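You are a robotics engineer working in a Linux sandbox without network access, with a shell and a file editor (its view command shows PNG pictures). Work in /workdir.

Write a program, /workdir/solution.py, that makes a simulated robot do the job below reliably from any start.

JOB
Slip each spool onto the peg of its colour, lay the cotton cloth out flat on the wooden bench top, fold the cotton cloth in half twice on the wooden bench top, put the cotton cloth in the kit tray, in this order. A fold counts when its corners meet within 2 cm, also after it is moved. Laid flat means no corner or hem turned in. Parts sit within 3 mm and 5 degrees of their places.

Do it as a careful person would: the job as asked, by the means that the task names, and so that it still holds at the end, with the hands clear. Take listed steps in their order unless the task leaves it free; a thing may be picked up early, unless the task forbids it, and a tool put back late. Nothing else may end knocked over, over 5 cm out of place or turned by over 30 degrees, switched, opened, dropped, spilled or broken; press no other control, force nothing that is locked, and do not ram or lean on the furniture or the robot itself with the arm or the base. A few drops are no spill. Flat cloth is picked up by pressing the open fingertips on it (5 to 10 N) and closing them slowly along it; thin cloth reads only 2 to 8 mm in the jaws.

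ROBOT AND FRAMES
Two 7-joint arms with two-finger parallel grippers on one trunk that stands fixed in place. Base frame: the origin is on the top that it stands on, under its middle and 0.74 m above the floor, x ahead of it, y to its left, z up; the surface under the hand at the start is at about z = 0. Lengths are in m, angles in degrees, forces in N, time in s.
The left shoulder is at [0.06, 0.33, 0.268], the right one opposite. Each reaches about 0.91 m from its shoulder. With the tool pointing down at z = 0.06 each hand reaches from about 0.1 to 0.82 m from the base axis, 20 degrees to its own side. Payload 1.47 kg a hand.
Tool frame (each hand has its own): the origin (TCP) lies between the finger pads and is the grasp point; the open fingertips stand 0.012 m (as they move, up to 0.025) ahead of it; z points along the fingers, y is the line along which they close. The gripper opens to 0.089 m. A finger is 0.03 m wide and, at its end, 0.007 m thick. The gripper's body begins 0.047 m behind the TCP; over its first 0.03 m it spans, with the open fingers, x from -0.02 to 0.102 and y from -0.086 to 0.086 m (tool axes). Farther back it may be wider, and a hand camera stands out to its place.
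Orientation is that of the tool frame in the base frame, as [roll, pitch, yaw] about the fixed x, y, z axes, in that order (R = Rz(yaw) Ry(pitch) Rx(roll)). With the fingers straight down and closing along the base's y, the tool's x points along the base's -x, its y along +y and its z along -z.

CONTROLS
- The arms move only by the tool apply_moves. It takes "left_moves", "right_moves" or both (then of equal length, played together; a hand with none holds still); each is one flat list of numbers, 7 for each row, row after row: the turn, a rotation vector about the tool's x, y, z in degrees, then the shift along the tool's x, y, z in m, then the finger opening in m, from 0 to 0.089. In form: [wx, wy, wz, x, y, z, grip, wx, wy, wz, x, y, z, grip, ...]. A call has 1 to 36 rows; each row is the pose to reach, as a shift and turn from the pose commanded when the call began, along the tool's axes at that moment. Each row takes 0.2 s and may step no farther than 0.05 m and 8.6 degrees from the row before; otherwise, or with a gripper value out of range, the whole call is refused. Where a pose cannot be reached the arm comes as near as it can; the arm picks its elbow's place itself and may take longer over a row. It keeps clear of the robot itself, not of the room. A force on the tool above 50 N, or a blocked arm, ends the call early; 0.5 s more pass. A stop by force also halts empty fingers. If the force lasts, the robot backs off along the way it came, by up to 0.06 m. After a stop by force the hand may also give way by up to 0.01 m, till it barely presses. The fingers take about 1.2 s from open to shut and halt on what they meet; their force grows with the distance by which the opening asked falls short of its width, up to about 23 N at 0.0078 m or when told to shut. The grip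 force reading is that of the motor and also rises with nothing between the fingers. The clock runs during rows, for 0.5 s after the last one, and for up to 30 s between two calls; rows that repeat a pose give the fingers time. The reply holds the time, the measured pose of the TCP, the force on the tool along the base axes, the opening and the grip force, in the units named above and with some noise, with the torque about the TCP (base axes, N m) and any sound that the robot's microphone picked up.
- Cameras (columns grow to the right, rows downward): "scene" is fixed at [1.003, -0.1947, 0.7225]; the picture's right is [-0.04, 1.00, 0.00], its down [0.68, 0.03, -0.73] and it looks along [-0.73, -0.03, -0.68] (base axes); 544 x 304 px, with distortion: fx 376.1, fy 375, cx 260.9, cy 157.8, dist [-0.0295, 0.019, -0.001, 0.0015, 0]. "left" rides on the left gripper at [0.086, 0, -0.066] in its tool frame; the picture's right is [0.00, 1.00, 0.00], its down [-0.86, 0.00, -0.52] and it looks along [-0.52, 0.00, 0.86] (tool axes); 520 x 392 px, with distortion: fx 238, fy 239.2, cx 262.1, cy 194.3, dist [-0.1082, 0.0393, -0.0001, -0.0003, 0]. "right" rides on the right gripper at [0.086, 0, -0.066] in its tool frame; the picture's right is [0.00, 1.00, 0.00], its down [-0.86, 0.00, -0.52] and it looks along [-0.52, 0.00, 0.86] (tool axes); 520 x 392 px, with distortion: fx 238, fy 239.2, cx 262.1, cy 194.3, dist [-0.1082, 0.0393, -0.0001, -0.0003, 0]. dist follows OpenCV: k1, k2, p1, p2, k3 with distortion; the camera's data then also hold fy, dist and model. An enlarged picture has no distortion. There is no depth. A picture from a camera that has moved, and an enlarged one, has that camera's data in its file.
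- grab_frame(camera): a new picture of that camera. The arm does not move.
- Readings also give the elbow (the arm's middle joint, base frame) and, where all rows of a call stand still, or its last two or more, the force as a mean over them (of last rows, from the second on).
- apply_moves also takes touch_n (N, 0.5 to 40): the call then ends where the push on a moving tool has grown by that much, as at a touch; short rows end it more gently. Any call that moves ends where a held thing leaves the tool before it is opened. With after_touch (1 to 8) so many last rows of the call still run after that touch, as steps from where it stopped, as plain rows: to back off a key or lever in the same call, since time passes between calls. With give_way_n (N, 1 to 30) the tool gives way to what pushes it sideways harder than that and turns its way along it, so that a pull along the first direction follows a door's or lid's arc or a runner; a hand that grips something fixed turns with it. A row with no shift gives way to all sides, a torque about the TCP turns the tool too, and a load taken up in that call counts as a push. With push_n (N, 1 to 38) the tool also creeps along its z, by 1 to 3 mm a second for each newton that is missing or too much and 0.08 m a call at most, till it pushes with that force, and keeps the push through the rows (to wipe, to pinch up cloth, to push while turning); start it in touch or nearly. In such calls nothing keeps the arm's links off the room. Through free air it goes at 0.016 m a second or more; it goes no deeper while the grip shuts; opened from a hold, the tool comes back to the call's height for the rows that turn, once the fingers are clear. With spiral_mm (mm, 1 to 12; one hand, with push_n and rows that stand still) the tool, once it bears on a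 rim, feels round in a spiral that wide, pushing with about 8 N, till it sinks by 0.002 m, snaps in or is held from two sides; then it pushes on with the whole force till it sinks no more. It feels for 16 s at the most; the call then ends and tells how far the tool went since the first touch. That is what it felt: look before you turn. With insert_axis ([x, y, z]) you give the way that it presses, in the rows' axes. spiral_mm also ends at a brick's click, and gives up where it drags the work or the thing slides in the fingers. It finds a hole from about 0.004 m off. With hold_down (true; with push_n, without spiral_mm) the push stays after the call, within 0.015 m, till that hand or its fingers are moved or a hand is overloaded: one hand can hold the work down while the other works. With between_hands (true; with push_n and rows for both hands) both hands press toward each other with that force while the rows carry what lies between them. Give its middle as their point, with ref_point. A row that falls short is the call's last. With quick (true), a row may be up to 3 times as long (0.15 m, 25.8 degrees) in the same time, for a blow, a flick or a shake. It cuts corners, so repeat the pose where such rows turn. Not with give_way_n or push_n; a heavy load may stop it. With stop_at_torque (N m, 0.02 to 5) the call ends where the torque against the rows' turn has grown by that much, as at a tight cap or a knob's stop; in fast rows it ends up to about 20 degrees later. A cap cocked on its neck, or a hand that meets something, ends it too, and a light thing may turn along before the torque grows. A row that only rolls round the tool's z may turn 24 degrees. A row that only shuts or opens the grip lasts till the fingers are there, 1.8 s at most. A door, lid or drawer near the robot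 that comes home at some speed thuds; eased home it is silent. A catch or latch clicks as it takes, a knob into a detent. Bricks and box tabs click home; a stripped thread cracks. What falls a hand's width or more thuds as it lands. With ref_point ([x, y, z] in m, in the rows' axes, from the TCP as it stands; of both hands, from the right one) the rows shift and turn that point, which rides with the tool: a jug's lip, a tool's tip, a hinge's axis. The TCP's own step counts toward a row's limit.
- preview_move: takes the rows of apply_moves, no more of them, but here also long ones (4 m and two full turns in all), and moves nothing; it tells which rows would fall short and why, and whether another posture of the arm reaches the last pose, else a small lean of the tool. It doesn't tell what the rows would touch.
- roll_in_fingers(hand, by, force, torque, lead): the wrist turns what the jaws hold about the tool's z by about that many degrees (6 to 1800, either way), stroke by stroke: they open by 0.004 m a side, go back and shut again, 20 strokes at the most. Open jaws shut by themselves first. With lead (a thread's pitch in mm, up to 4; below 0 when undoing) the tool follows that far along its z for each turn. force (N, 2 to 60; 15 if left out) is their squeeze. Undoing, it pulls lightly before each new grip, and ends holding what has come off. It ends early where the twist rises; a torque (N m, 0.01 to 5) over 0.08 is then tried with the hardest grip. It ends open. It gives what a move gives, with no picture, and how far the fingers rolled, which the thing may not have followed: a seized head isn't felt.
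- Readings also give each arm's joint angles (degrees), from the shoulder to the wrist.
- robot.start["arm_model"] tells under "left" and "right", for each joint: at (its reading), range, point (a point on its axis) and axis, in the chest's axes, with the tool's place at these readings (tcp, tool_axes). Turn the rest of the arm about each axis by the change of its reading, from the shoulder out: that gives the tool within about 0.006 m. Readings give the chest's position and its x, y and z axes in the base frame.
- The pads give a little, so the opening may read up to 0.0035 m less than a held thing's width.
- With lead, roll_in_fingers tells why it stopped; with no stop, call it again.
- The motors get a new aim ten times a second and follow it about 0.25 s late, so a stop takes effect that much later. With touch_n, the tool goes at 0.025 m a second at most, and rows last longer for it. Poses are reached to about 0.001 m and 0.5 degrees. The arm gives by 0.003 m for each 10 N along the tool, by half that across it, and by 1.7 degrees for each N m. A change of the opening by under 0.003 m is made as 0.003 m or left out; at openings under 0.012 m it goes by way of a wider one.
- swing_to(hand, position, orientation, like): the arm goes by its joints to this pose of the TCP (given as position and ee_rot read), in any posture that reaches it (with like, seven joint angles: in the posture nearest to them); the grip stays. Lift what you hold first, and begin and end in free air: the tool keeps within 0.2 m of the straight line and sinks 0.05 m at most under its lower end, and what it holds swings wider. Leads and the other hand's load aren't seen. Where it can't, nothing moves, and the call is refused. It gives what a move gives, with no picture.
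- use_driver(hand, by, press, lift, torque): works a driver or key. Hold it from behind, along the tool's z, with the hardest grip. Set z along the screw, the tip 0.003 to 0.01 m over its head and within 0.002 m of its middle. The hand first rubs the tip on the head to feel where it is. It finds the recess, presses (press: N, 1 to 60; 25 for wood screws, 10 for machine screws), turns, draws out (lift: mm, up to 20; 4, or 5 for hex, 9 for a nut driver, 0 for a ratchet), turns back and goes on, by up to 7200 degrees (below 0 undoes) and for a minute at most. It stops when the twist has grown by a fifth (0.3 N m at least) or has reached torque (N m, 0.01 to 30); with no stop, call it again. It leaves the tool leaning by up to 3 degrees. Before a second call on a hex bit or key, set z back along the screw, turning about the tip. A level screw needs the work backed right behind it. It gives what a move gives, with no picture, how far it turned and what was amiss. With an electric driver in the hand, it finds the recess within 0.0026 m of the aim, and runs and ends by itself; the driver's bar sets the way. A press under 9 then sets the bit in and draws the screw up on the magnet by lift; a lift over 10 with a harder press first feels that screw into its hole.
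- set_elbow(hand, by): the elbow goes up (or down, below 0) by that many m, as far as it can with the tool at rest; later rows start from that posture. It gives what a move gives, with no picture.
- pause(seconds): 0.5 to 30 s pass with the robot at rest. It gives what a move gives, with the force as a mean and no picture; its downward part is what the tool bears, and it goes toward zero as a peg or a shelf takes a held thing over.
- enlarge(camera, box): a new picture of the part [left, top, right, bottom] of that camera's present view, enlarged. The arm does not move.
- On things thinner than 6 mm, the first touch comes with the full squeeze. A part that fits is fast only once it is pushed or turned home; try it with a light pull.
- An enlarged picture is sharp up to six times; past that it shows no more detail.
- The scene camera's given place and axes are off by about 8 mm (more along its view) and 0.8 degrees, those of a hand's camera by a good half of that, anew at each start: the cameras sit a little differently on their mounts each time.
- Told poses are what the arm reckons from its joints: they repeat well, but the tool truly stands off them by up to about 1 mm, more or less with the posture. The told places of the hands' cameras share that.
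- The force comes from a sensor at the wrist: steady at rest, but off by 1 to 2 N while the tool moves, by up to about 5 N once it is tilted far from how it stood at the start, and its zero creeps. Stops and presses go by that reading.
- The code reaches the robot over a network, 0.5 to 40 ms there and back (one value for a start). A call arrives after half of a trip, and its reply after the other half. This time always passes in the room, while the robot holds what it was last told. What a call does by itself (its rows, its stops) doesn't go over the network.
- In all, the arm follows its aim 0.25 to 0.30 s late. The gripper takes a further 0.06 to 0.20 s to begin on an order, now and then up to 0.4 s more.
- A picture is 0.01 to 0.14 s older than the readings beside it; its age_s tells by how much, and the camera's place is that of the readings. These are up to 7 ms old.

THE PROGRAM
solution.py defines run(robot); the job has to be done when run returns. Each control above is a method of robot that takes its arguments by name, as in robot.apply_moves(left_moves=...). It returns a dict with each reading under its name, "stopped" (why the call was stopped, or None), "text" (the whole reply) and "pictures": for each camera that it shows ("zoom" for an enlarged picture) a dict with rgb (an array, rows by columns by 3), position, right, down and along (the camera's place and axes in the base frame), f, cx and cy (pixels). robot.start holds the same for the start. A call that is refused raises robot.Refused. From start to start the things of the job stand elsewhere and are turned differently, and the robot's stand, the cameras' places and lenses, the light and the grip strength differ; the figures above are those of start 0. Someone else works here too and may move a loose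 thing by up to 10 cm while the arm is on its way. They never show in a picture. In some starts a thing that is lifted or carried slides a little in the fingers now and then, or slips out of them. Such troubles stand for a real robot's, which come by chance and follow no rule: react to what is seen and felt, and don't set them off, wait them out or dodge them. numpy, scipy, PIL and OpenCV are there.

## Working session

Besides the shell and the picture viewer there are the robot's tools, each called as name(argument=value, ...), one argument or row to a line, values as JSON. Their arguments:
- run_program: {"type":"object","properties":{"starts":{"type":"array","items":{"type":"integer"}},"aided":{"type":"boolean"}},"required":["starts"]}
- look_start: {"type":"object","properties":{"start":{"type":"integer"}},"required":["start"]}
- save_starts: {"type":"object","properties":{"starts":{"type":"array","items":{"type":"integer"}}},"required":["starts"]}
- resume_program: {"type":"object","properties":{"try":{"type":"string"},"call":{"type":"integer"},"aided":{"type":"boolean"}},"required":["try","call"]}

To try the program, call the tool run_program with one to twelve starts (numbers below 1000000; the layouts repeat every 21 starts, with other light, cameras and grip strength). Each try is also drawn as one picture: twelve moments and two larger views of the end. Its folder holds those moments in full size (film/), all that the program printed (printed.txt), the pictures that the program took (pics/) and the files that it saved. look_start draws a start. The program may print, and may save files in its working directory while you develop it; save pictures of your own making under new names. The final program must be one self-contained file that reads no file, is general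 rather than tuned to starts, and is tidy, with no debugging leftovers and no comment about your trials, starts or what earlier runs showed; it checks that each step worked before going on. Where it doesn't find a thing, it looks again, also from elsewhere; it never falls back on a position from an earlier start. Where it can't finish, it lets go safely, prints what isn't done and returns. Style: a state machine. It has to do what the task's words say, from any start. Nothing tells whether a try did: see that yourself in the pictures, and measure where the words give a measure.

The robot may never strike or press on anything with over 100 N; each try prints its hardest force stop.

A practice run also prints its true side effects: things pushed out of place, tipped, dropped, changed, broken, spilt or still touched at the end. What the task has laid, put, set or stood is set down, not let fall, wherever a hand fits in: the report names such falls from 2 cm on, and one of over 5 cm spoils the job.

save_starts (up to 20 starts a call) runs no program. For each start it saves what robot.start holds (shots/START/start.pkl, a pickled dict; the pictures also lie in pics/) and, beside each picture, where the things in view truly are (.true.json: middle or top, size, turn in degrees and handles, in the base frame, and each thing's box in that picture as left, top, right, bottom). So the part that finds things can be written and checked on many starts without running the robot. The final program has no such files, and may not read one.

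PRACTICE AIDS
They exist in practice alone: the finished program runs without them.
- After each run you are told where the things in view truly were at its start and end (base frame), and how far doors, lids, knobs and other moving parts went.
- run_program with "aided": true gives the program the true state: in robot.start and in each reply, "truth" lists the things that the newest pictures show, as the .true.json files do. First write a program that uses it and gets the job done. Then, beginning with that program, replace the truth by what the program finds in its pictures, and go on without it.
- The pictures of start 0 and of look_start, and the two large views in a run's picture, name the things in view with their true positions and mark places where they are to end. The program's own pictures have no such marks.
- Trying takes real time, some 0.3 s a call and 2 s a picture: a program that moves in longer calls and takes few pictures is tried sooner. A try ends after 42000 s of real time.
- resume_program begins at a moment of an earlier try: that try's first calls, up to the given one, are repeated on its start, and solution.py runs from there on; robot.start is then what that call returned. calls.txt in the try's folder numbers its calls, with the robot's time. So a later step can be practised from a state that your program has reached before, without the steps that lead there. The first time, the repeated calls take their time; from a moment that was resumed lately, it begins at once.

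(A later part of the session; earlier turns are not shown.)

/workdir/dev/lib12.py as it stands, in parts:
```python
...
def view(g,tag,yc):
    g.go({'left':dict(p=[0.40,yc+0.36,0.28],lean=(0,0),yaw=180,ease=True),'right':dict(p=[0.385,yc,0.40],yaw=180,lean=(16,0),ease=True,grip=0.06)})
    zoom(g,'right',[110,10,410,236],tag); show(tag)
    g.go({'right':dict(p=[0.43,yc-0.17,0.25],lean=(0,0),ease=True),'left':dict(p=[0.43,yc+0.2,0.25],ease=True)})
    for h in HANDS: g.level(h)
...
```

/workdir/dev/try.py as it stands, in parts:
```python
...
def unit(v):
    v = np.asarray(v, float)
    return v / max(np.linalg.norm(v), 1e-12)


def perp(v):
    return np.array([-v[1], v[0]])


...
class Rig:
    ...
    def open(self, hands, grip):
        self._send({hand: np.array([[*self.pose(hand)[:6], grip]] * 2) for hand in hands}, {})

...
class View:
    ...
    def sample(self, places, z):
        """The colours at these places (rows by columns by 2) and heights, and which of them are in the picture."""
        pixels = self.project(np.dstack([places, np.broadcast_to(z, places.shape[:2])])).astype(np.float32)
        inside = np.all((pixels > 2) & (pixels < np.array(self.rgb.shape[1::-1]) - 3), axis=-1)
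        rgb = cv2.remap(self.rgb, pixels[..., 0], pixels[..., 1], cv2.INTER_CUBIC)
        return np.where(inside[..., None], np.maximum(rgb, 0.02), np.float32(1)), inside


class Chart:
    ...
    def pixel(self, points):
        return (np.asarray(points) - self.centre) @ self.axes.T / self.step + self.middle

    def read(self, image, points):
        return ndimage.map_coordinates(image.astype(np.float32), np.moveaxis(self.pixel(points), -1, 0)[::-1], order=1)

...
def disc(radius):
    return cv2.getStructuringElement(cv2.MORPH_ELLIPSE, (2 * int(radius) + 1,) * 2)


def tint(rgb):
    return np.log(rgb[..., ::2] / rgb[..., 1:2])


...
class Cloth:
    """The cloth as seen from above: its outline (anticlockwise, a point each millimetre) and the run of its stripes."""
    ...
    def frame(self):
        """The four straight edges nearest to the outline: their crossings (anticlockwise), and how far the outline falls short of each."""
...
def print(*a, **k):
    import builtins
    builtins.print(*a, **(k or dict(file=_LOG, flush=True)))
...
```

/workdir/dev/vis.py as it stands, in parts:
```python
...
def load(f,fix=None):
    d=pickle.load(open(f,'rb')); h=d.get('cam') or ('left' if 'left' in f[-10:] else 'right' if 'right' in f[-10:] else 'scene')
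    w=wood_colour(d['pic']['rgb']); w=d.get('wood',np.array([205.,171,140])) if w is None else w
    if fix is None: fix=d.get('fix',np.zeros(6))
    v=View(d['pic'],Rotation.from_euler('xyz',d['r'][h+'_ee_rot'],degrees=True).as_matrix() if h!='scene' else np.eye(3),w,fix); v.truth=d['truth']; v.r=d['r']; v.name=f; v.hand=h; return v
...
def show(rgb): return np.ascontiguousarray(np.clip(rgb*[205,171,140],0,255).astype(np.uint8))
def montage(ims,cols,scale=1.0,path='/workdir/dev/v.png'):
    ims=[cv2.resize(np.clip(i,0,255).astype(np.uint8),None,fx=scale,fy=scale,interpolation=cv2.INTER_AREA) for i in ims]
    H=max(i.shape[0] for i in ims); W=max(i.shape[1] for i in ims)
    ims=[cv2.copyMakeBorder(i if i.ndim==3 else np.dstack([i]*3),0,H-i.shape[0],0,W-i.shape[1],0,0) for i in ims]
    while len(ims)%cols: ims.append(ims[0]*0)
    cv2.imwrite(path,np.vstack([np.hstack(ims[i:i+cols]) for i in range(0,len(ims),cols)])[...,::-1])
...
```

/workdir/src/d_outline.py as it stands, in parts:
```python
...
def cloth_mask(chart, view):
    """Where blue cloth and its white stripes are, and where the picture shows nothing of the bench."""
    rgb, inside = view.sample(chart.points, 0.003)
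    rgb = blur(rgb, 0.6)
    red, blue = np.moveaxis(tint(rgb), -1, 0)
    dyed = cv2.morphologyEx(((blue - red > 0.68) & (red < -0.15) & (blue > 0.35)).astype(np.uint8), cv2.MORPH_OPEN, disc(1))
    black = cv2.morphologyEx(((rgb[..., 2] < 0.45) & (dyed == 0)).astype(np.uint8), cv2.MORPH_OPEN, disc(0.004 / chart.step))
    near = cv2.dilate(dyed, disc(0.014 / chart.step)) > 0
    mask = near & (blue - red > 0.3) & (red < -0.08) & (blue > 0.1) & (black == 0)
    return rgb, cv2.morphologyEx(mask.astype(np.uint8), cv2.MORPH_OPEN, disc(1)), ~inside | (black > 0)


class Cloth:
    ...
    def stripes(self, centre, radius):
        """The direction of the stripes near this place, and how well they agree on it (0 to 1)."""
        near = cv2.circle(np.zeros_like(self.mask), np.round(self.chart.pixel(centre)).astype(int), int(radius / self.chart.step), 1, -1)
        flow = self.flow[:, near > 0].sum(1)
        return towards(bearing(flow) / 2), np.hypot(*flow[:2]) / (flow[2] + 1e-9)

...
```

```bash
cd /workdir; for s in 39 62; do grep -n -B6 -A14 "TROUBLE stopped" runs/035_start$s/log.txt | cut -c1-260 | head -32; grep SPOOLS runs/035_start$s/log.txt | cut -c1-250; echo; done; ls runs/035_start39 | grep -v pkl; cat runs/035_start39/printed.txt | tail -5
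```

```text
51-  [58] t=98.6 l p=[0.4735, 0.3646, 0.1462] o=[-175, 0, 0] F=[0.3, 0.2, 0.0] w=0.056 gf=0.1 j=[-2, -4, -3, 136, -1, 48, 1]  
52-  [60] t=100.1 l p=[0.4713, 0.3645, 0.0798] o=[-175, 0, 0] F=[0.3, 0.0, -0.1] w=0.056 gf=0.0 j=[-2, 4, -3, 140, 1, 37, 0]  
53-  [61] t=101.9 l p=[0.4723, 0.3647, 0.053] o=[-175, 0, 0] F=[0.1, 0.1, 0.1] w=0.056 gf=0.2 j=[-2, 8, -3, 140, 1, 32, -1] touch_n=7 
54-  [62] t=103.2 l p=[0.4725, 0.3649, 0.0532] o=[-175, 0, 0] F=[0.0, 0.0, 0.0] w=0.034 gf=20.7 j=[-2, 8, -3, 141, 1, 32, -1]  
55-  [63] t=105.0 l p=[0.5806, 0.2292, 0.1151] o=[169, 0, 0] F=[0.2, -0.1, -0.1] w=0.0 gf=11.3 j=[7, 19, 5, 112, -2, 50, 2]  STOP stopped in row 6 (left hand): the held thing left the tool; the commanded pose is now the measured one
56-  [64] t=107.0 l p=[0.5805, 0.2288, 0.1151] o=[169, 0, 0] F=[0.0, 0.1, -0.3] w=0.0556 gf=0.1 j=[7, 19, 5, 112, -2, 49, 2]  
57:TROUBLE stopped in row 6 (left hand): the held thing left the tool; the commanded pose is now the measured one ['mount_spools:1711', 'mount:1125', 'deliver:1138', 'go:340'] lwall-19
58-TRUE trouble call 64 [[192, -432, 12], [308, -413, 25], [425, -452, 1], [263, -254, 1]] open 0.3 top 0.074 spread [126, 256]
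59-mount_spools: stopped in row 6 (left hand): the held thing left the tool; the commanded pose is now the measured one
60-  [65] t=107.8 l p=[0.5807, 0.229, 0.13] o=[169, 0, 0] F=[0.3, 0.0, -0.2] w=0.0556 gf=0.1 j=[7, 18, 5, 111, -2, 52, 2]  
61-STATE mount_spools t 107.8 real 511
62-  [66] t=109.9 l p=[0.4222, 0.32, 0.3542] o=[179, 12, 0] F=[0.1, -0.3, -0.3] w=0.0887 gf=0.1 j=[2, -32, 0, 129, 0, 72, 0]  
63-  [68] t=111.8 l p=[0.5128, 0.304, 0.147] o=[177, 0, 0] F=[0.1, 0.2, -0.5] w=0.056 gf=0.0 j=[3, 3, 1, 128, 0, 49, 0]  
64-  [70] t=113.1 l p=[0.5105, 0.3049, 0.08] o=[177, 0, 0] F=[0.2, -0.1, -0.1] w=0.056 gf=0.0 j=[2, 10, 1, 132, 0, 38, 0]  
65-  [71] t=114.9 l p=[0.5111, 0.305, 0.0514] o=[177, 0, 0] F=[0.0, 0.2, -0.2] w=0.056 gf=0.0 j=[3, 14, 0, 132, -1, 34, 1] touch_n=7 
66-  [72] t=116.3 l p=[0.5111, 0.305, 0.0516] o=[177, 0, 0] F=[-0.1, 0.1, -0.1] w=0.034 gf=20.7 j=[3, 14, 0, 132, -1, 34, 1]  
67-  [73] t=118.7 l p=[0.5813, 0.2314, 0.1162] o=[169, 0, 0] F=[-0.2, -0.2, -0.5] w=0.034 gf=20.9 j=[7, 19, 4, 112, -1, 49, 1]  
68-  [75] t=120.8 l p=[0.5825, 0.2309, 0.1118] o=[170, 0, 0] F=[0.1, 0.0, -0.7] w=0.034 gf=21.0 j=[7, 20, 4, 112, -2, 49, 2]  
69-  [76] t=122.9 l p=[0.5822, 0.2306, 0.0922] o=[170, 0, 0] F=[0.2, 0.0, -0.5] w=0.034 gf=21.3 j=[8, 22, 4, 113, -2, 46, 2] touch_n=3 STOP stopped in row 7 (left hand): the force on the tool changed by as much as was asked; the commanded pose now li
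70-  [77] t=125.7 l p=[0.5827, 0.2312, 0.0515] o=[170, 0, 0] F=[-0.5, 0.0, 2.4] w=0.034 gf=20.9 j=[8, 26, 3, 114, -3, 41, 2] touch_n=9 
71-SLIP_ON (True_, [582.1, 231.7], 0, (0.0395))
SPOOLS [([580, 411, 27], 0), ([581, 351, 27], 0), ([582, 290, 27], 0), ([584, 231, 27], 0)] filled ['green', 'yellow', 'red'] pegs [[582, 231], [582, 291], [582, 351], [582, 411]]
SPOOLS [([580, 411, 27], 0), ([581, 351, 27], 0), ([582, 290, 27], 0), ([584, 231, 27], 0)] filled ['purple', 'green', 'yellow', 'red'] pegs [[583, 233], [582, 293], [582, 353], [581, 413]]

27-  [31] t=43.0 l p=[0.4229, 0.3594, 0.1467] o=[-175, 0, 0] F=[-0.1, 0.0, 0.2] w=0.0559 gf=0.2 j=[-3, -14, -2, 146, -1, 48, 1]  
28-  [33] t=44.2 l p=[0.4241, 0.359, 0.0793] o=[-175, 0, 0] F=[0.4, 0.0, 0.2] w=0.0559 gf=0.0 j=[-2, -4, -2, 150, 0, 35, 0]  
29-  [34] t=46.0 l p=[0.4231, 0.3583, 0.0517] o=[-176, 0, 0] F=[0.3, -0.2, 0.3] w=0.0559 gf=0.1 j=[-2, 0, -2, 151, 0, 29, 0] touch_n=7 
30-  [35] t=47.6 l p=[0.4231, 0.3582, 0.0517] o=[-176, 0, 0] F=[0.3, -0.1, 0.4] w=0.0328 gf=27.6 j=[-2, 0, -2, 151, 0, 29, 0]  
31-  [36] t=49.3 l p=[0.5674, 0.4356, 0.1168] o=[-169, 0, 0] F=[-0.3, -0.2, -0.1] w=0.0 gf=18.1 j=[-7, 17, -6, 115, 2, 48, -2]  STOP stopped in row 6 (left hand): the held thing left the tool; the commanded pose is now the measured one
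32-  [37] t=50.9 l p=[0.5672, 0.4357, 0.1165] o=[-169, 0, 0] F=[-0.2, -0.6, 0.2] w=0.0556 gf=0.1 j=[-7, 17, -6, 115, 2, 48, -2]  
33:TROUBLE stopped in row 6 (left hand): the held thing left the tool; the commanded pose is now the measured one ['mount_spools:1711', 'mount:1125', 'deliver:1138', 'go:340'] lwall-15
34-TRUE trouble call 37 [[187, -368, 1], [284, -344, 20], [389, -386, 2], [233, -181, 1]] open 0.28 top 0.084 spread [115, 258]
35-mount_spools: stopped in row 6 (left hand): the held thing left the tool; the commanded pose is now the measured one
36-  [38] t=51.6 l p=[0.5669, 0.4357, 0.1301] o=[-169, 0, 0] F=[0.1, -0.4, 0.2] w=0.0556 gf=0.0 j=[-6, 16, -6, 114, 2, 50, -2]  
37-STATE mount_spools t 51.6 real 217
38-  [39] t=53.5 l p=[0.4335, 0.3325, 0.3539] o=[-180, 12, 0] F=[-0.1, 0.1, -0.3] w=0.0887 gf=0.0 j=[-1, -30, 0, 127, 0, 71, 0]  
39-  [41] t=55.7 l p=[0.5086, 0.2321, 0.1472] o=[168, 0, 0] F=[0.1, 0.2, 0.8] w=0.0556 gf=0.0 j=[5, 4, 8, 127, -1, 49, 1]  
40-  [43] t=56.9 l p=[0.5078, 0.2321, 0.0797] o=[168, 0, 0] F=[-0.4, -0.3, -0.2] w=0.0556 gf=0.1 j=[5, 11, 7, 130, -2, 39, 2]  
41-  [44] t=58.7 l p=[0.5079, 0.2327, 0.0522] o=[168, 0, 0] F=[-0.3, -0.3, -0.5] w=0.0556 gf=0.0 j=[5, 15, 7, 131, -3, 35, 2] touch_n=7 
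42-  [45] t=60.0 l p=[0.5082, 0.2328, 0.0523] o=[168, 0, 0] F=[0.2, -0.3, 0.2] w=0.034 gf=27.7 j=[5, 15, 7, 131, -3, 35, 2]  
43-  [46] t=62.4 l p=[0.3988, 0.4735, 0.115] o=[-157, 0, 0] F=[0.0, -0.3, -0.2] w=0.034 gf=27.8 j=[-13, -9, -10, 147, -2, 42, 1]  
44-  [48] t=63.6 l p=[0.3981, 0.4711, 0.1129] o=[-157, 0, 0] F=[0.0, -0.2, 0.1] w=0.034 gf=27.7 j=[-13, -9, -10, 148, -3, 41, 2]  
45-  [49] t=67.6 l p=[0.3975, 0.4718, 0.0519] o=[-157, 0, 0] F=[-0.1, 0.0, 0.3] w=0.0337 gf=27.6 j=[-13, 0, -10, 150, 0, 29, 0] touch_n=3 STOP stopped in row 16 (left hand): the force on the tool changed by as much as was asked; the commanded pose now l
46-SLIP_ON (True_, [397.5, 472.0], 0, (0.0399))
47-  [50] t=68.7 l p=[0.3975, 0.4718, 0.0519] o=[-157, 0, 0] F=[-0.2, -0.2, -0.2] w=0.0456 gf=0.1 j=[-13, 1, -10, 150, 0, 29, 0]  
SPOOLS [([397, 471, 27], 0), ([455, 461, 27], 0), ([516, 451, 27], 0), ([574, 440, 27], 0)] filled ['yellow'] pegs [[576, 441], [517, 452], [458, 462], [399, 473]]
SPOOLS [([397, 471, 27], 0), ([455, 461, 27], 0), ([516, 451, 27], 0), ([574, 440, 27], 0)] filled ['purple', 'green', 'yellow', 'red'] pegs [[576, 441], [517, 452], [458, 462], [399, 473]]

calls.txt
film
film.png
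log.txt
pics
printed.txt
solution.py
```

```bash
cd /workdir; grep -h -c "left the tool" runs/0{27,34,35}_start*/log.txt | tr '\n' ' '; echo; grep -H "left the tool\|held thing" runs/0{27,34,35}_start*/log.txt | cut -c1-250; for s in 27 37 31 35 40; do grep -A14 "STATE stow" runs/035_start$s/log.txt | tail -9 | cut -c1-170;  grep "^STOW" runs/035_start$s/log.txt; done
```

```text
0 0 0 0 0 0 0 0 4 0 0 4 0 0 0 0 0 3 1 0 0 0 2 0 0 0 0 0 0 0 0 0 0 3 0 3 
runs/027_start26/log.txt:  [159] t=294.7 l p=[0.3419, 0.1906, 0.0948] o=[89, 0, 0] F=[0.3, -0.3, 0.2] w=0.0497 gf=0.1 j=[28, -17, -1, 159, -1, 38, -64]  STOP stopped in row 2 (left hand): the held thing left the tool; the commanded pose is now the me
runs/027_start26/log.txt:  [169] t=314.4 l p=[0.3441, 0.1867, 0.1029] o=[88, 0, 0] F=[0.1, -0.4, -0.1] w=0.05 gf=0.1 j=[27, -18, 0, 158, 0, 39, -65]  STOP stopped in row 2 (left hand): the held thing left the tool; the commanded pose is now the measu
runs/027_start26/log.txt:  [174] t=323.8 l p=[0.346, 0.1852, 0.0471] o=[87, 0, 0] F=[0.3, -0.4, -0.2] w=0.05 gf=0.0 j=[26, -6, 1, 159, 0, 27, -66] push_n=7 STOP stopped in row 3 (left hand): the held thing left the tool; the commanded pose is now the
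runs/027_start26/log.txt:  [174] t=323.8 r p=[0.3506, -0.1059, 0.0279] o=[-90, 0, 0] F=[0.0, -0.6, 0.0] w=0.0504 gf=0.0 j=[36, 5, 2, 150, -1, 24, -51] push_n=7 STOP stopped in row 3 (left hand): the held thing left the tool; the commanded pose is now
runs/027_start7/log.txt:  [249] t=478.2 l p=[0.3181, -0.1893, 0.3677] o=[99, 1, -1] F=[0.3, 0.4, -0.6] w=0.0 gf=22.4 j=[43, 25, 31, 64, -13, 93, -10]  STOP stopped in row 17 (left hand): the held thing left the tool; the commanded pose is now the mea
runs/027_start7/log.txt:  [249] t=478.2 r p=[0.348, -0.3762, 0.365] o=[99, -8, 3] F=[-0.2, -0.5, -0.5] w=0.0023 gf=3.9 j=[23, -32, -23, 119, -9, 98, 84]  STOP stopped in row 17 (left hand): the held thing left the tool; the commanded pose is now the 
runs/027_start7/log.txt:TROUBLE stopped in row 17 (left hand): the held thing left the tool; the commanded pose is now the measured one ['spread:1623', 'spread:1238', 'g:1754', 'lay_by:1277', 'go:315'] ('gap', (-0.012), 'arms', (0.188), [21, 2], 'wal
runs/027_start7/log.txt:spread: stopped in row 17 (left hand): the held thing left the tool; the commanded pose is now the measured one
runs/034_start27/log.txt:  [163] t=286.2 l swing p=[0.544, 0.2542, 0.2115] o=[137, 9, 9] F=[1.8, 2.2, 0.8] w=0.0 gf=0.7 j=[14, 0, -2, 122, -13, 52, -22]  STOP stopped (left hand): the held thing left the tool; the commanded pose is now the measured o
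runs/034_start27/log.txt:  [348] t=592.5 r p=[0.4212, 0.0932, 0.0364] o=[-87, 0, 0] F=[0.2, 0.0, -0.5] w=0.0 gf=0.6 j=[50, 31, -1, 107, 0, 41, -44]  STOP stopped in row 2 (right hand): the held thing left the tool; the commanded pose is now the measu
runs/034_start27/log.txt:  [372] t=637.6 l swing p=[0.5554, 0.2057, 0.195] o=[121, 15, 8] F=[5.1, 10.5, 5.9] w=0.0 gf=17.1 j=[4, 3, 14, 123, -19, 44, -28]  STOP stopped (left hand): the held thing left the tool; the commanded pose is now the measured
runs/034_start28/log.txt:  [284] t=529.1 l swing p=[0.5859, 0.1048, 0.1908] o=[119, 13, 9] F=[-5.4, -8.3, -3.8] w=0.002 gf=28.0 j=[31, 16, -4, 105, -17, 52, -24]  STOP stopped (right hand): the held thing left the tool; the commanded pose is now the 
runs/034_start36/log.txt:  [160] t=280.1 l p=[0.3869, 0.0543, 0.0365] o=[112, 0, 0] F=[-0.1, -0.4, 0.0] w=0.002 gf=27.2 j=[37, 12, 3, 138, -1, 30, -27]  STOP stopped in row 2 (right hand): the held thing left the tool; the commanded pose is now the m
runs/034_start36/log.txt:  [160] t=280.1 r p=[0.4231, -0.2573, 0.037] o=[-92, 0, 0] F=[-0.3, 0.0, 0.2] w=0.0 gf=15.7 j=[12, 4, 0, 150, 0, 26, -77]  STOP stopped in row 2 (right hand): the held thing left the tool; the commanded pose is now the measur
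runs/035_start39/log.txt:  [63] t=105.0 l p=[0.5806, 0.2292, 0.1151] o=[169, 0, 0] F=[0.2, -0.1, -0.1] w=0.0 gf=11.3 j=[7, 19, 5, 112, -2, 50, 2]  STOP stopped in row 6 (left hand): the held thing left the tool; the commanded pose is now the measured
runs/035_start39/log.txt:TROUBLE stopped in row 6 (left hand): the held thing left the tool; the commanded pose is now the measured one ['mount_spools:1711', 'mount:1125', 'deliver:1138', 'go:340'] lwall-19
runs/035_start39/log.txt:mount_spools: stopped in row 6 (left hand): the held thing left the tool; the commanded pose is now the measured one
runs/035_start62/log.txt:  [36] t=49.3 l p=[0.5674, 0.4356, 0.1168] o=[-169, 0, 0] F=[-0.3, -0.2, -0.1] w=0.0 gf=18.1 j=[-7, 17, -6, 115, 2, 48, -2]  STOP stopped in row 6 (left hand): the held thing left the tool; the commanded pose is now the measu
runs/035_start62/log.txt:TROUBLE stopped in row 6 (left hand): the held thing left the tool; the commanded pose is now the measured one ['mount_spools:1711', 'mount:1125', 'deliver:1138', 'go:340'] lwall-15
runs/035_start62/log.txt:mount_spools: stopped in row 6 (left hand): the held thing left the tool; the commanded pose is now the measured one
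CLAMP (False, l38spool-3)
CLAMP (False, rsway-5)
CLAMP (False, rsway-5)
CLAMP (False, rsway-3)
CLAMP (False, rsway-3)
  [160] t=296.6 r swing p=[0.6229, -0.2802, 0.1602] o=[6, -5, 52] F=[0.1, 0.4, 0.0] w=0.0887 gf=0.1 j=[-12, 34, -1, 90, 49, 82, 141]  
  [161] t=300.4 l swing p=[0.6225, -0.0048, 0.1605] o=[-6, -6, -52] F=[0.4, 0.6, 0.3] w=0.0887 gf=0.1 j=[16, 36, 1, 91, 62, 61, 155]  
  [162] t=302.2 l p=[0.6224, -0.0046, 0.0887] o=[-6, -5, -52] F=[0.1, 0.3, 0.2] w=0.0699 gf=0.1 j=[16, 42, 2, 91, 65, 57, 148]  
  [162] t=302.2 r p=[0.6223, -0.2808, 0.088] o=[6, -5, 52] F=[0.4, 0.3, 0.1] w=0.0699 gf=0.2 j=[-12, 41, -1, 91, 50, 77, 136]  
STOW ([355, 316], 150, [159.0, -12.0, -31.0])
  [158] t=309.2 r p=[0.6435, -0.1391, 0.022] o=[6, -5, 52] F=[-0.6, 1.7, 5.0] w=0.0032 gf=28.1 j=[8, 51, -9, 87, 66, 69, 135]  
CLAMP (True, {'right': [648, -145], 'left': [645, 30]}, [(0.0032, 28.0), (0.0032, 28.1)])
  [159] t=317.0 l p=[0.5496, 0.2833, 0.255] o=[-155, -12, -45] F=[-2.2, -8.6, 0.4] w=0.0029 gf=27.9 j=[-19, 18, 7, 97, 38, 90, 4]  
  [159] t=317.0 r p=[0.5107, 0.1427, 0.2589] o=[126, 6, 23] F=[1.8, 8.2, 0.0] w=0.0032 gf=27.8 j=[31, 20, 14, 94, 10, 46, 92]  
  [160] t=318.7 l p=[0.5713, 0.3744, 0.2578] o=[-160, -16, -44] F=[-3.5, -12.4, 0.1] w=0.0032 gf=27.9 j=[-25, 31, 5, 77, 32, 104, -1]  
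  [160] t=318.7 r p=[0.5206, 0.231, 0.2617] o=[121, 8, 23] F=[3.8, 11.5, 0.1] w=0.0036 gf=27.9 j=[40, 35, 12, 71, 3, 51, 106]  
  [161] t=324.9 l p=[0.3921, 0.4419, 0.041] o=[161, -15, -44] F=[-4.5, -12.6, 1.4] w=0.0036 gf=28.1 j=[-37, 26, 2, 121, 25, 74, -70]  
  [161] t=324.9 r p=[0.343, 0.2923, 0.0507] o=[159, 8, 23] F=[4.8, 12.5, 0.2] w=0.0032 gf=27.9 j=[55, 42, 11, 98, -13, 17, 94]  
  [162] t=328.8 l p=[0.4038, 0.4742, 0.136] o=[161, -14, -43] F=[-0.1, -0.7, 0.0] w=0.0179 gf=0.1 j=[-38, 18, 1, 114, 23, 88, -66]  
STOW ([449, 334], -110, [161.0, -14.0, -43.0])
  [162] t=317.6 r p=[0.6431, -0.1712, 0.022] o=[6, -5, 52] F=[1.7, 3.4, 5.1] w=0.0032 gf=27.1 j=[6, 51, -9, 87, 65, 72, 134]  
CLAMP (True, {'right': [649, -177], 'left': [649, -3]}, [(0.0032, 26.8), (0.0032, 27.1)])
  [163] t=325.4 l p=[0.4972, 0.2452, 0.2543] o=[-154, -11, -45] F=[-0.8, -8.8, 1.1] w=0.0032 gf=27.2 j=[-18, 6, 9, 113, 41, 85, 5]  
  [163] t=325.4 r p=[0.4653, 0.106, 0.2574] o=[127, 6, 23] F=[2.6, 9.5, 0.4] w=0.0032 gf=27.0 j=[23, 10, 22, 108, 13, 43, 89]  
  [164] t=326.9 l p=[0.5023, 0.3362, 0.2579] o=[-158, -14, -44] F=[-2.4, -11.2, 1.1] w=0.0032 gf=27.1 j=[-24, 13, 4, 102, 34, 96, -4]  
  [164] t=326.9 r p=[0.4567, 0.1903, 0.2622] o=[122, 8, 23] F=[4.4, 11.6, 0.0] w=0.0032 gf=26.6 j=[32, 20, 21, 95, 2, 43, 108]  
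  [165] t=333.2 l p=[0.3219, 0.3949, 0.0402] o=[162, -14, -44] F=[-3.2, -13.2, 1.6] w=0.0035 gf=27.0 j=[-34, 14, -1, 140, 29, 68, -74]  
  [165] t=333.2 r p=[0.2768, 0.2469, 0.0501] o=[162, 8, 23] F=[5.3, 13.7, -0.9] w=0.0035 gf=26.9 j=[56, 32, 12, 116, -22, 9, 104]  
  [166] t=336.8 l p=[0.333, 0.4273, 0.1348] o=[163, -13, -43] F=[0.9, -0.7, 1.0] w=0.0179 gf=0.1 j=[-35, 4, -4, 134, 24, 83, -68]  
STOW ([382, 291], -18, [163.0, -13.0, -43.0])
  [160] t=314.8 r p=[0.6422, -0.1448, 0.0218] o=[6, -6, 52] F=[-1.0, 2.2, 5.0] w=0.0032 gf=28.0 j=[8, 50, -8, 88, 66, 70, 135]  
CLAMP (True, {'right': [648, -151], 'left': [650, 22]}, [(0.0032, 27.9), (0.0032, 28.0)])
  [161] t=322.6 l p=[0.4858, 0.278, 0.2553] o=[-133, 6, -46] F=[1.3, -8.0, -0.2] w=0.0032 gf=28.2 j=[-19, -6, 4, 128, 48, 74, 12]  
  [161] t=322.6 r p=[0.4964, 0.1312, 0.2541] o=[123, 12, 38] F=[-0.8, 7.8, 0.0] w=0.0032 gf=27.7 j=[26, 12, 20, 112, 37, 25, 70]  
  [162] t=325.0 l p=[0.4842, 0.4391, 0.2591] o=[-129, 9, -45] F=[3.2, -12.6, -0.4] w=0.0032 gf=27.8 j=[-29, 4, -7, 114, 42, 86, 3]  
  [162] t=325.0 r p=[0.5085, 0.2904, 0.2583] o=[127, 8, 40] F=[-2.9, 12.9, 0.1] w=0.0032 gf=27.6 j=[41, 37, 14, 77, 19, 32, 90]  
  [163] t=331.2 l p=[0.2962, 0.4027, 0.0417] o=[-167, 10, -45] F=[3.9, -13.1, 0.1] w=0.0036 gf=28.0 j=[-34, 4, -13, 155, 45, 60, -70]  
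  [163] t=331.2 r p=[0.3336, 0.2514, 0.0495] o=[-168, -5, 24] F=[-3.4, 13.7, -0.2] w=0.0036 gf=27.9 j=[40, 39, 25, 104, 3, 21, 43]  
  [164] t=334.8 l p=[0.291, 0.4357, 0.1358] o=[-166, 11, -44] F=[0.7, 0.3, 0.0] w=0.018 gf=0.0 j=[-37, -12, -17, 151, 32, 74, -57]  
STOW ([402, 343], 12, [-166.0, 11.0, -44.0])
  [156] t=297.2 r p=[0.6426, -0.1355, 0.0225] o=[6, -5, 52] F=[-0.9, 1.2, 6.0] w=0.0032 gf=27.6 j=[8, 50, -7, 88, 66, 69, 136]  
CLAMP (True, {'right': [648, -141], 'left': [647, 36]}, [(0.0032, 27.5), (0.0032, 27.6)])
  [157] t=305.0 l p=[0.4967, 0.2829, 0.2551] o=[-153, -11, -45] F=[-1.8, -8.1, -0.7] w=0.0032 gf=28.2 j=[-19, 7, 5, 111, 39, 88, 1]  
  [157] t=305.0 r p=[0.4642, 0.139, 0.2572] o=[128, 6, 24] F=[1.7, 7.4, 0.1] w=0.0032 gf=28.0 j=[28, 14, 20, 103, 10, 43, 92]  
  [158] t=306.1 l p=[0.4992, 0.3444, 0.2581] o=[-156, -13, -44] F=[-3.1, -11.2, -0.2] w=0.0032 gf=27.5 j=[-23, 12, 2, 103, 35, 95, -3]  
  [158] t=306.1 r p=[0.4581, 0.1971, 0.263] o=[125, 6, 23] F=[2.7, 10.7, 0.3] w=0.0032 gf=28.5 j=[34, 21, 19, 93, 4, 44, 104]  
  [159] t=312.3 l p=[0.3164, 0.4009, 0.0409] o=[165, -12, -44] F=[-2.9, -8.6, -0.3] w=0.0028 gf=28.2 j=[-33, 13, -4, 141, 30, 68, -74]  
  [159] t=312.3 r p=[0.2764, 0.2446, 0.0494] o=[164, 7, 23] F=[2.8, 8.2, 0.3] w=0.0032 gf=27.7 j=[55, 32, 12, 116, -18, 9, 98]  
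  [160] t=315.5 l p=[0.3264, 0.4316, 0.1357] o=[165, -11, -44] F=[0.1, 0.0, 0.1] w=0.0176 gf=0.0 j=[-34, 2, -7, 135, 24, 83, -68]  
STOW ([381, 295], 74, [165.0, -11.0, -44.0])
```

```bash
cd /workdir/dev; cat vis.py | head -40; grep -E "^SEEN|^TRUE insp" ../runs/035_start29/log.txt | cut -c1-200 | sed -n 13,26p; cat > flat.py <<'E'
# flat.py RUNS: outline faults of all views in which the cloth is nearly flat
from vis import *
for run in sys.argv[1].split(','):
  for f in sorted(glob.glob(f'/workdir/runs/{run}_start*/k*_inspect0_right.pkl')):
    v=load(f); c=[t for t in v.truth if 'own_corners' in t]
    if not c or c[0]['lies_open']<0.93: continue
    c=c[0]; C=np.array(c['own_corners']); cl=Cloth(v,C[:,:2].mean(0),0.35); fr=cl.frame()
    if fr is None or cl.cut.any(): continue
    corners,gaps=fr; sides=np.roll(corners,1,0)-corners
    astray=np.min([np.abs((cl.outline-a)@perp(unit(s))) for a,s in zip(corners,sides)],axis=0)
    k=[np.linalg.norm(C[:,:2]-a,axis=1).argmin() for a in corners]; e=np.linalg.norm(C[k,:2]-corners,axis=1)
    mm=lambda x:np.round(np.asarray(x)*1000).astype(int).tolist()
    print(f.split('runs/')[1][:17],c['lies_open'],'top',mm(c['top_z']),'sides',mm(np.linalg.norm(sides,axis=1)),'gaps',mm(gaps),'err',mm(e),'z',mm(C[k,2]),'astray',mm([astray.max(),np.percentile(astray,98)]),mm(cl.outline[astray.argmax()]))
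E
python3 flat.py 034,035
```

```text
import pickle,glob,sys,os,numpy as np,cv2,time,json
ns={}
exec(''.join(open(f).read() for f in sorted(glob.glob('/workdir/src/*.py'))),ns); globals().update(ns)
np.set_printoptions(precision=3,suppress=True,linewidth=200)
def load(f,fix=None):
    d=pickle.load(open(f,'rb')); h=d.get('cam') or ('left' if 'left' in f[-10:] else 'right' if 'right' in f[-10:] else 'scene')
    w=wood_colour(d['pic']['rgb']); w=d.get('wood',np.array([205.,171,140])) if w is None else w
    if fix is None: fix=d.get('fix',np.zeros(6))
    v=View(d['pic'],Rotation.from_euler('xyz',d['r'][h+'_ee_rot'],degrees=True).as_matrix() if h!='scene' else np.eye(3),w,fix); v.truth=d['truth']; v.r=d['r']; v.name=f; v.hand=h; return v
def dirs(run): return sorted(glob.glob(f'/workdir/runs/{run}_start*'),key=lambda d:int(d.split('start')[-1]))
def show(rgb): return np.ascontiguousarray(np.clip(rgb*[205,171,140],0,255).astype(np.uint8))
def montage(ims,cols,scale=1.0,path='/workdir/dev/v.png'):
    ims=[cv2.resize(np.clip(i,0,255).astype(np.uint8),None,fx=scale,fy=scale,interpolation=cv2.INTER_AREA) for i in ims]
    H=max(i.shape[0] for i in ims); W=max(i.shape[1] for i in ims)
    ims=[cv2.copyMakeBorder(i if i.ndim==3 else np.dstack([i]*3),0,H-i.shape[0],0,W-i.shape[1],0,0) for i in ims]
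    while len(ims)%cols: ims.append(ims[0]*0)
    cv2.imwrite(path,np.vstack([np.hstack(ims[i:i+cols]) for i in range(0,len(ims),cols)])[...,::-1])
if os.path.exists('/workdir/dev/v.png'): os.remove('/workdir/dev/v.png')
SEEN inspect0 area 0.62 cut 0 ('corners', [[626, -252], [626, 93], [406, 122], [392, -221]], 'sides', [237, 345, 222, 343], 'gaps', [2, 1, 14, 0]) -> haul
TRUE inspect0 call 187 [[420, 118, 2], [390, -224, 1], [632, -260, -109], [635, 75, -139]] open 0.66 top 0.01 spread [268, 447]
SEEN inspect0 area 0.981 cut 0 ('corners', [[605, -241], [602, 115], [246, 117], [254, -227]], 'sides', [351, 356, 356, 344], 'gaps', [6, 4, 3, 3]) -> haul
TRUE inspect0 call 200 [[251, 118, 1], [251, -227, 1], [606, -236, 1], [605, 114, 1]] open 0.98 top 0.01 spread [350, 501]
SEEN inspect0 area 0.978 cut 0 ('corners', [[589, -242], [589, 114], [234, 117], [239, -227]], 'sides', [351, 357, 355, 344], 'gaps', [5, 3, 3, 2]) -> spread
TRUE inspect0 call 213 [[237, 118, 1], [236, -227, 1], [591, -237, 1], [592, 113, 1]] open 0.99 top 0.01 spread [350, 501]
SEEN inspect0 area 0.773 cut 0 ('corners', [[627, -265], [629, 86], [358, 96], [341, -252]], 'sides', [286, 351, 272, 348], 'gaps', [7, 5, 4, 5]) -> haul
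TRUE inspect0 call 231 [[642, 76, -84], [362, 98, 1], [346, -258, 1], [629, -256, -67]] open 0.8 top 0.007 spread [293, 454]
SEEN inspect0 area 1.022 cut 0 ('corners', [[618, -266], [600, 106], [250, 94], [250, -253]], 'sides', [368, 372, 350, 347], 'gaps', [10, 6, 2, 1]) -> haul
TRUE inspect0 call 244 [[605, 100, 3], [253, 97, 1], [252, -259, 1], [607, -251, 3]] open 0.99 top 0.008 spread [352, 503]
SEEN inspect0 area 0.993 cut 0 ('corners', [[593, -254], [590, 101], [237, 94], [237, -257]], 'sides', [356, 355, 353, 351], 'gaps', [3, 5, 4, 1]) -> spread
TRUE inspect0 call 257 [[593, 98, 3], [241, 98, 1], [238, -260, 1], [593, -253, 3]] open 0.99 top 0.008 spread [352, 504]
SEEN inspect0 area 0.79 cut 0 ('corners', [[627, -251], [623, 100], [343, 107], [345, -248]], 'sides', [283, 351, 281, 356], 'gaps', [3, 0, 3, 5]) -> haul
TRUE inspect0 call 275 [[635, -249, -71], [626, 95, -68], [343, 107, 1], [346, -249, 1]] open 0.82 top 0.006 spread [298, 466]
034_start22/k055_ 0.99 top 8 sides [353, 354, 352, 346] gaps [2, 7, 1, 0] err [2, 4, 3, 2] z [1, 1, 1, 8] astray [6, 3] [595, 101]
034_start23/k237_ 0.98 top 5 sides [354, 354, 355, 350] gaps [4, 5, 2, 1] err [5, 3, 6, 5] z [1, -3, 1, 4] astray [3, 2] [633, 113]
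034_start23/k250_ 1.0 top 5 sides [355, 353, 355, 351] gaps [3, 4, 2, 1] err [5, 2, 5, 6] z [1, 1, 1, 4] astray [3, 2] [606, 114]
034_start28/k076_ 0.93 top 16 sides [339, 352, 319, 348] gaps [18, 1, 2, 3] err [8, 18, 6, 2] z [-29, 1, 1, 1] astray [12, 8] [639, -302]
034_start28/k089_ 0.97 top 17 sides [349, 356, 353, 324] gaps [3, 7, 1, 1] err [2, 7, 11, 5] z [1, 2, 1, 1] astray [6, 5] [634, -303]
034_start28/k102_ 0.97 top 17 sides [350, 359, 354, 326] gaps [3, 10, 2, 2] err [2, 8, 13, 5] z [1, 2, 1, 1] astray [9, 6] [620, -304]
034_start28/k115_ 0.97 top 17 sides [358, 354, 331, 351] gaps [9, 5, 1, 2] err [8, 18, 5, 2] z [2, 1, 1, 1] astray [9, 7] [607, -304]
034_start28/k155_ 0.95 top 18 sides [352, 351, 313, 354] gaps [3, 4, 1, 2] err [3, 10, 3, 2] z [1, 1, 1, 1] astray [11, 7] [589, -6]
034_start30/k145_ 0.99 top 7 sides [355, 354, 352, 348] gaps [5, 3, 1, 3] err [2, 2, 1, 5] z [0, -3, 7, 7] astray [4, 3] [631, -254]
034_start30/k158_ 1.0 top 7 sides [354, 354, 354, 350] gaps [4, 3, 0, 3] err [2, 2, 2, 4] z [1, 1, 5, 7] astray [3, 2] [251, 92]
034_start33/k056_ 0.96 top 17 sides [363, 355, 311, 347] gaps [11, 4, 1, 2] err [8, 35, 5, 4] z [1, 1, 1, 9] astray [9, 7] [603, -258]
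034_start33/k069_ 0.97 top 18 sides [360, 351, 324, 349] gaps [8, 14, 1, 2] err [4, 48, 4, 5] z [1, 1, 1, 9] astray [12, 11] [582, 47]
034_start33/k100_ 1.0 top 14 sides [354, 353, 352, 351] gaps [3, 2, 0, 1] err [3, 0, 7, 9] z [0, 1, 14, 3] astray [4, 3] [263, 57]
034_start33/k113_ 1.0 top 11 sides [353, 353, 351, 353] gaps [2, 2, 0, 1] err [3, 0, 7, 9] z [1, 1, 11, 2] astray [4, 2] [251, 62]
034_start38/k226_ 0.98 top 16 sides [356, 337, 355, 356] gaps [4, 5, 6, 0] err [1, 19, 5, 1] z [1, 1, 1, 3] astray [5, 4] [250, -220]
034_start38/k257_ 1.0 top 8 sides [357, 355, 355, 356] gaps [4, 3, 1, 3] err [4, 1, 1, 3] z [-1, 1, 2, 1] astray [3, 1] [625, -236]
034_start38/k270_ 1.0 top 8 sides [356, 355, 356, 356] gaps [3, 3, 1, 3] err [4, 1, 1, 2] z [1, 1, 2, 1] astray [2, 1] [603, -234]
035_start24/k134_ 0.98 top 11 sides [351, 354, 349, 346] gaps [11, 2, 1, 16] err [10, 2, 4, 31] z [1, 1, 3, 1] astray [12, 6] [239, -235]
035_start24/k165_ 1.0 top 10 sides [354, 353, 355, 350] gaps [1, 4, 19, 6] err [1, 2, 37, 2] z [1, 3, 1, 1] astray [14, 6] [259, 82]
035_start24/k196_ 1.0 top 11 sides [356, 354, 355, 350] gaps [2, 4, 19, 6] err [3, 1, 38, 2] z [1, 2, 1, 1] astray [14, 7] [258, 87]
035_start24/k227_ 1.0 top 15 sides [358, 355, 346, 352] gaps [4, 7, 10, 2] err [3, 5, 11, 2] z [1, 1, 1, 1] astray [8, 3] [266, 133]
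035_start24/k258_ 0.95 top 24 sides [335, 365, 361, 329] gaps [12, 3, 4, 27] err [11, 3, 3, 41] z [1, 1, 7, 21] astray [22, 18] [246, -244]
035_start24/k289_ 1.0 top 22 sides [355, 354, 353, 354] gaps [1, 4, 6, 3] err [1, 3, 12, 2] z [2, 4, 22, 1] astray [4, 2] [250, 96]
035_start27/k104_ 0.98 top 14 sides [354, 354, 354, 345] gaps [2, 3, 1, 2] err [3, 2, 7, 5] z [4, 1, 1, 14] astray [4, 2] [207, 146]
035_start27/k258_ 0.99 top 7 sides [353, 350, 351, 347] gaps [6, 5, 1, 3] err [3, 1, 5, 2] z [1, 1, 6, 1] astray [6, 3] [561, -269]
035_start29/k199_ 0.98 top 10 sides [351, 357, 356, 344] gaps [7, 3, 3, 2] err [6, 3, 5, 3] z [1, 1, 1, 1] astray [11, 10] [616, -215]
035_start29/k212_ 0.99 top 10 sides [350, 357, 355, 344] gaps [5, 4, 3, 2] err [6, 3, 3, 3] z [1, 1, 1, 1] astray [11, 4] [600, -228]
035_start29/k243_ 0.99 top 8 sides [368, 372, 350, 347] gaps [10, 6, 2, 1] err [18, 8, 5, 6] z [3, 3, 1, 1] astray [10, 9] [483, 112]
035_start29/k256_ 0.99 top 8 sides [356, 356, 353, 350] gaps [3, 5, 3, 1] err [2, 4, 6, 4] z [3, 3, 1, 1] astray [10, 7] [603, -233]
035_start31/k105_ 0.98 top 10 sides [351, 353, 352, 348] gaps [3, 6, 1, 4] err [2, 7, 3, 3] z [1, 10, 1, 1] astray [4, 2] [597, 42]
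035_start34/k135_ 1.0 top 11 sides [354, 356, 355, 347] gaps [8, 3, 0, 1] err [7, 2, 2, 1] z [4, 1, 1, 11] astray [5, 4] [600, -307]
035_start35/k103_ 1.0 top 5 sides [351, 354, 352, 349] gaps [1, 3, 1, 2] err [1, 2, 4, 5] z [1, 1, 1, 1] astray [3, 2] [592, 117]
035_start37/k101_ 0.98 top 8 sides [355, 350, 353, 354] gaps [4, 6, 1, 3] err [5, 5, 3, 3] z [1, 1, 1, 1] astray [5, 3] [600, 111]
035_start39/k150_ 1.0 top 7 sides [354, 354, 358, 354] gaps [1, 4, 3, 3] err [1, 4, 1, 3] z [4, 1, 1, 1] astray [4, 2] [579, -243]
035_start40/k103_ 0.99 top 7 sides [352, 353, 353, 351] gaps [2, 5, 0, 4] err [4, 5, 2, 1] z [1, 1, 1, 4] astray [4, 3] [599, 114]
035_start62/k114_ 1.0 top 10 sides [355, 354, 352, 348] gaps [4, 3, 0, 0] err [4, 0, 6, 4] z [1, 1, 1, 10] astray [4, 2] [250, -219]
```

```bash
cd /workdir/dev; cat > t6.py <<'E'
from vis import *
ims=[]
for a in sys.argv[2:]:
    s,k=a.split(':'); v=load(glob.glob(f'/workdir/runs/{sys.argv[1]}_start{s}/k{int(k):03d}_*.pkl')[0]); c=[t for t in v.truth if 'own_corners' in t][0]; C=np.array(c['own_corners'])
    cl=Cloth(v,C[:,:2].mean(0),0.24); im=show(v.sample(cl.chart.points,0.003)[0])
    cv2.polylines(im,[np.round(cl.chart.pixel(cl.outline)).astype(np.int32)],True,(255,0,0),1); ims.append(im)
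    if a==sys.argv[2]:
        for p in ([0.600,-0.2],[0.612,-0.2],[0.63,-0.2],[0.4,-0.28],[0.58,-0.1],[0.5,-0.05]):
            rgb=v.sample(np.array([[p]]),0.003)[0][0,0]; print(p,rgb*v.wood-4,tint(rgb))
montage(ims,3,1.0)
E
python3 t6.py 035 29:212 29:243 29:256
```

```text
[0.6, -0.2] [255.066 248.7   215.746] [-0.147  0.093]
[0.612, -0.2] [251.306 246.693 212.684] [-0.154  0.087]
[0.63, -0.2] [241.271 208.249 168.899] [-0.028  0.028]
[0.4, -0.28] [252.986 226.939 183.787] [-0.066  0.026]
[0.58, -0.1] [101.725 124.7   192.304] [-0.369  0.655]
[0.5, -0.05] [ 97.438 122.503 189.469] [-0.393  0.658]
```

View /workdir/dev/v.png

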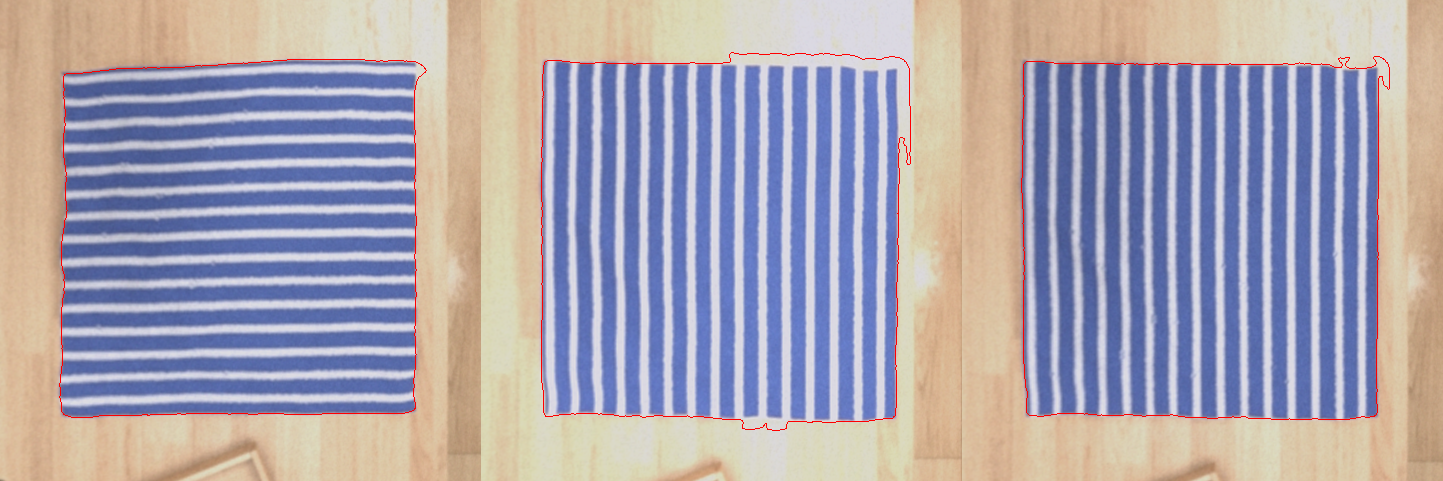

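```bash
cd /workdir; cp -r src /tmp/src_035; python3 - <<'E'
import re
p='src/d_outline.py'; s=open(p).read()
s=s.replace('''    near = cv2.dilate(dyed, disc(0.014 / chart.step)) > 0
    mask =''','''    glare = rgb[..., 0] * view.wood[0] > 248
    near = np.where(glare, cv2.morphologyEx(dyed, cv2.MORPH_CLOSE, disc(0.009 / chart.step)), cv2.dilate(dyed, disc(0.014 / chart.step))) > 0
    mask =''')
s=s.replace('''"""Where blue cloth and its white stripes are, and where the picture shows nothing of the bench."""''','''"""Where blue cloth and its white stripes are, and where the picture shows nothing of the bench.

    Glaring wood looks white too, so glare counts as cloth only between blue stripes.
    """''')
open(p,'w').write(s)
E
cd dev; python3 flat.py 035 | grep start29; python3 t6.py 035 29:212 29:243 29:256 29:136 29:168 29:186 >/dev/null
```

```text
035_start29/k199_ 0.98 top 10 sides [334, 356, 361, 344] gaps [4, 8, 2, 3] err [17, 3, 4, 5] z [1, 1, 1, 1] astray [16, 13] [574, -224]
035_start29/k212_ 0.99 top 10 sides [280, 370, 392, 344] gaps [0, 38, 3, 2] err [72, 35, 3, 3] z [1, 1, 1, 1] astray [52, 45] [588, -191]
035_start29/k243_ 0.99 top 8 sides [347, 352, 342, 350] gaps [2, 4, 2, 2] err [1, 2, 9, 8] z [3, 3, 1, 1] astray [5, 4] [589, -245]
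035_start29/k256_ 0.99 top 8 sides [356, 364, 355, 326] gaps [1, 15, 2, 2] err [1, 14, 29, 3] z [3, 3, 1, 1] astray [24, 18] [261, 96]
```

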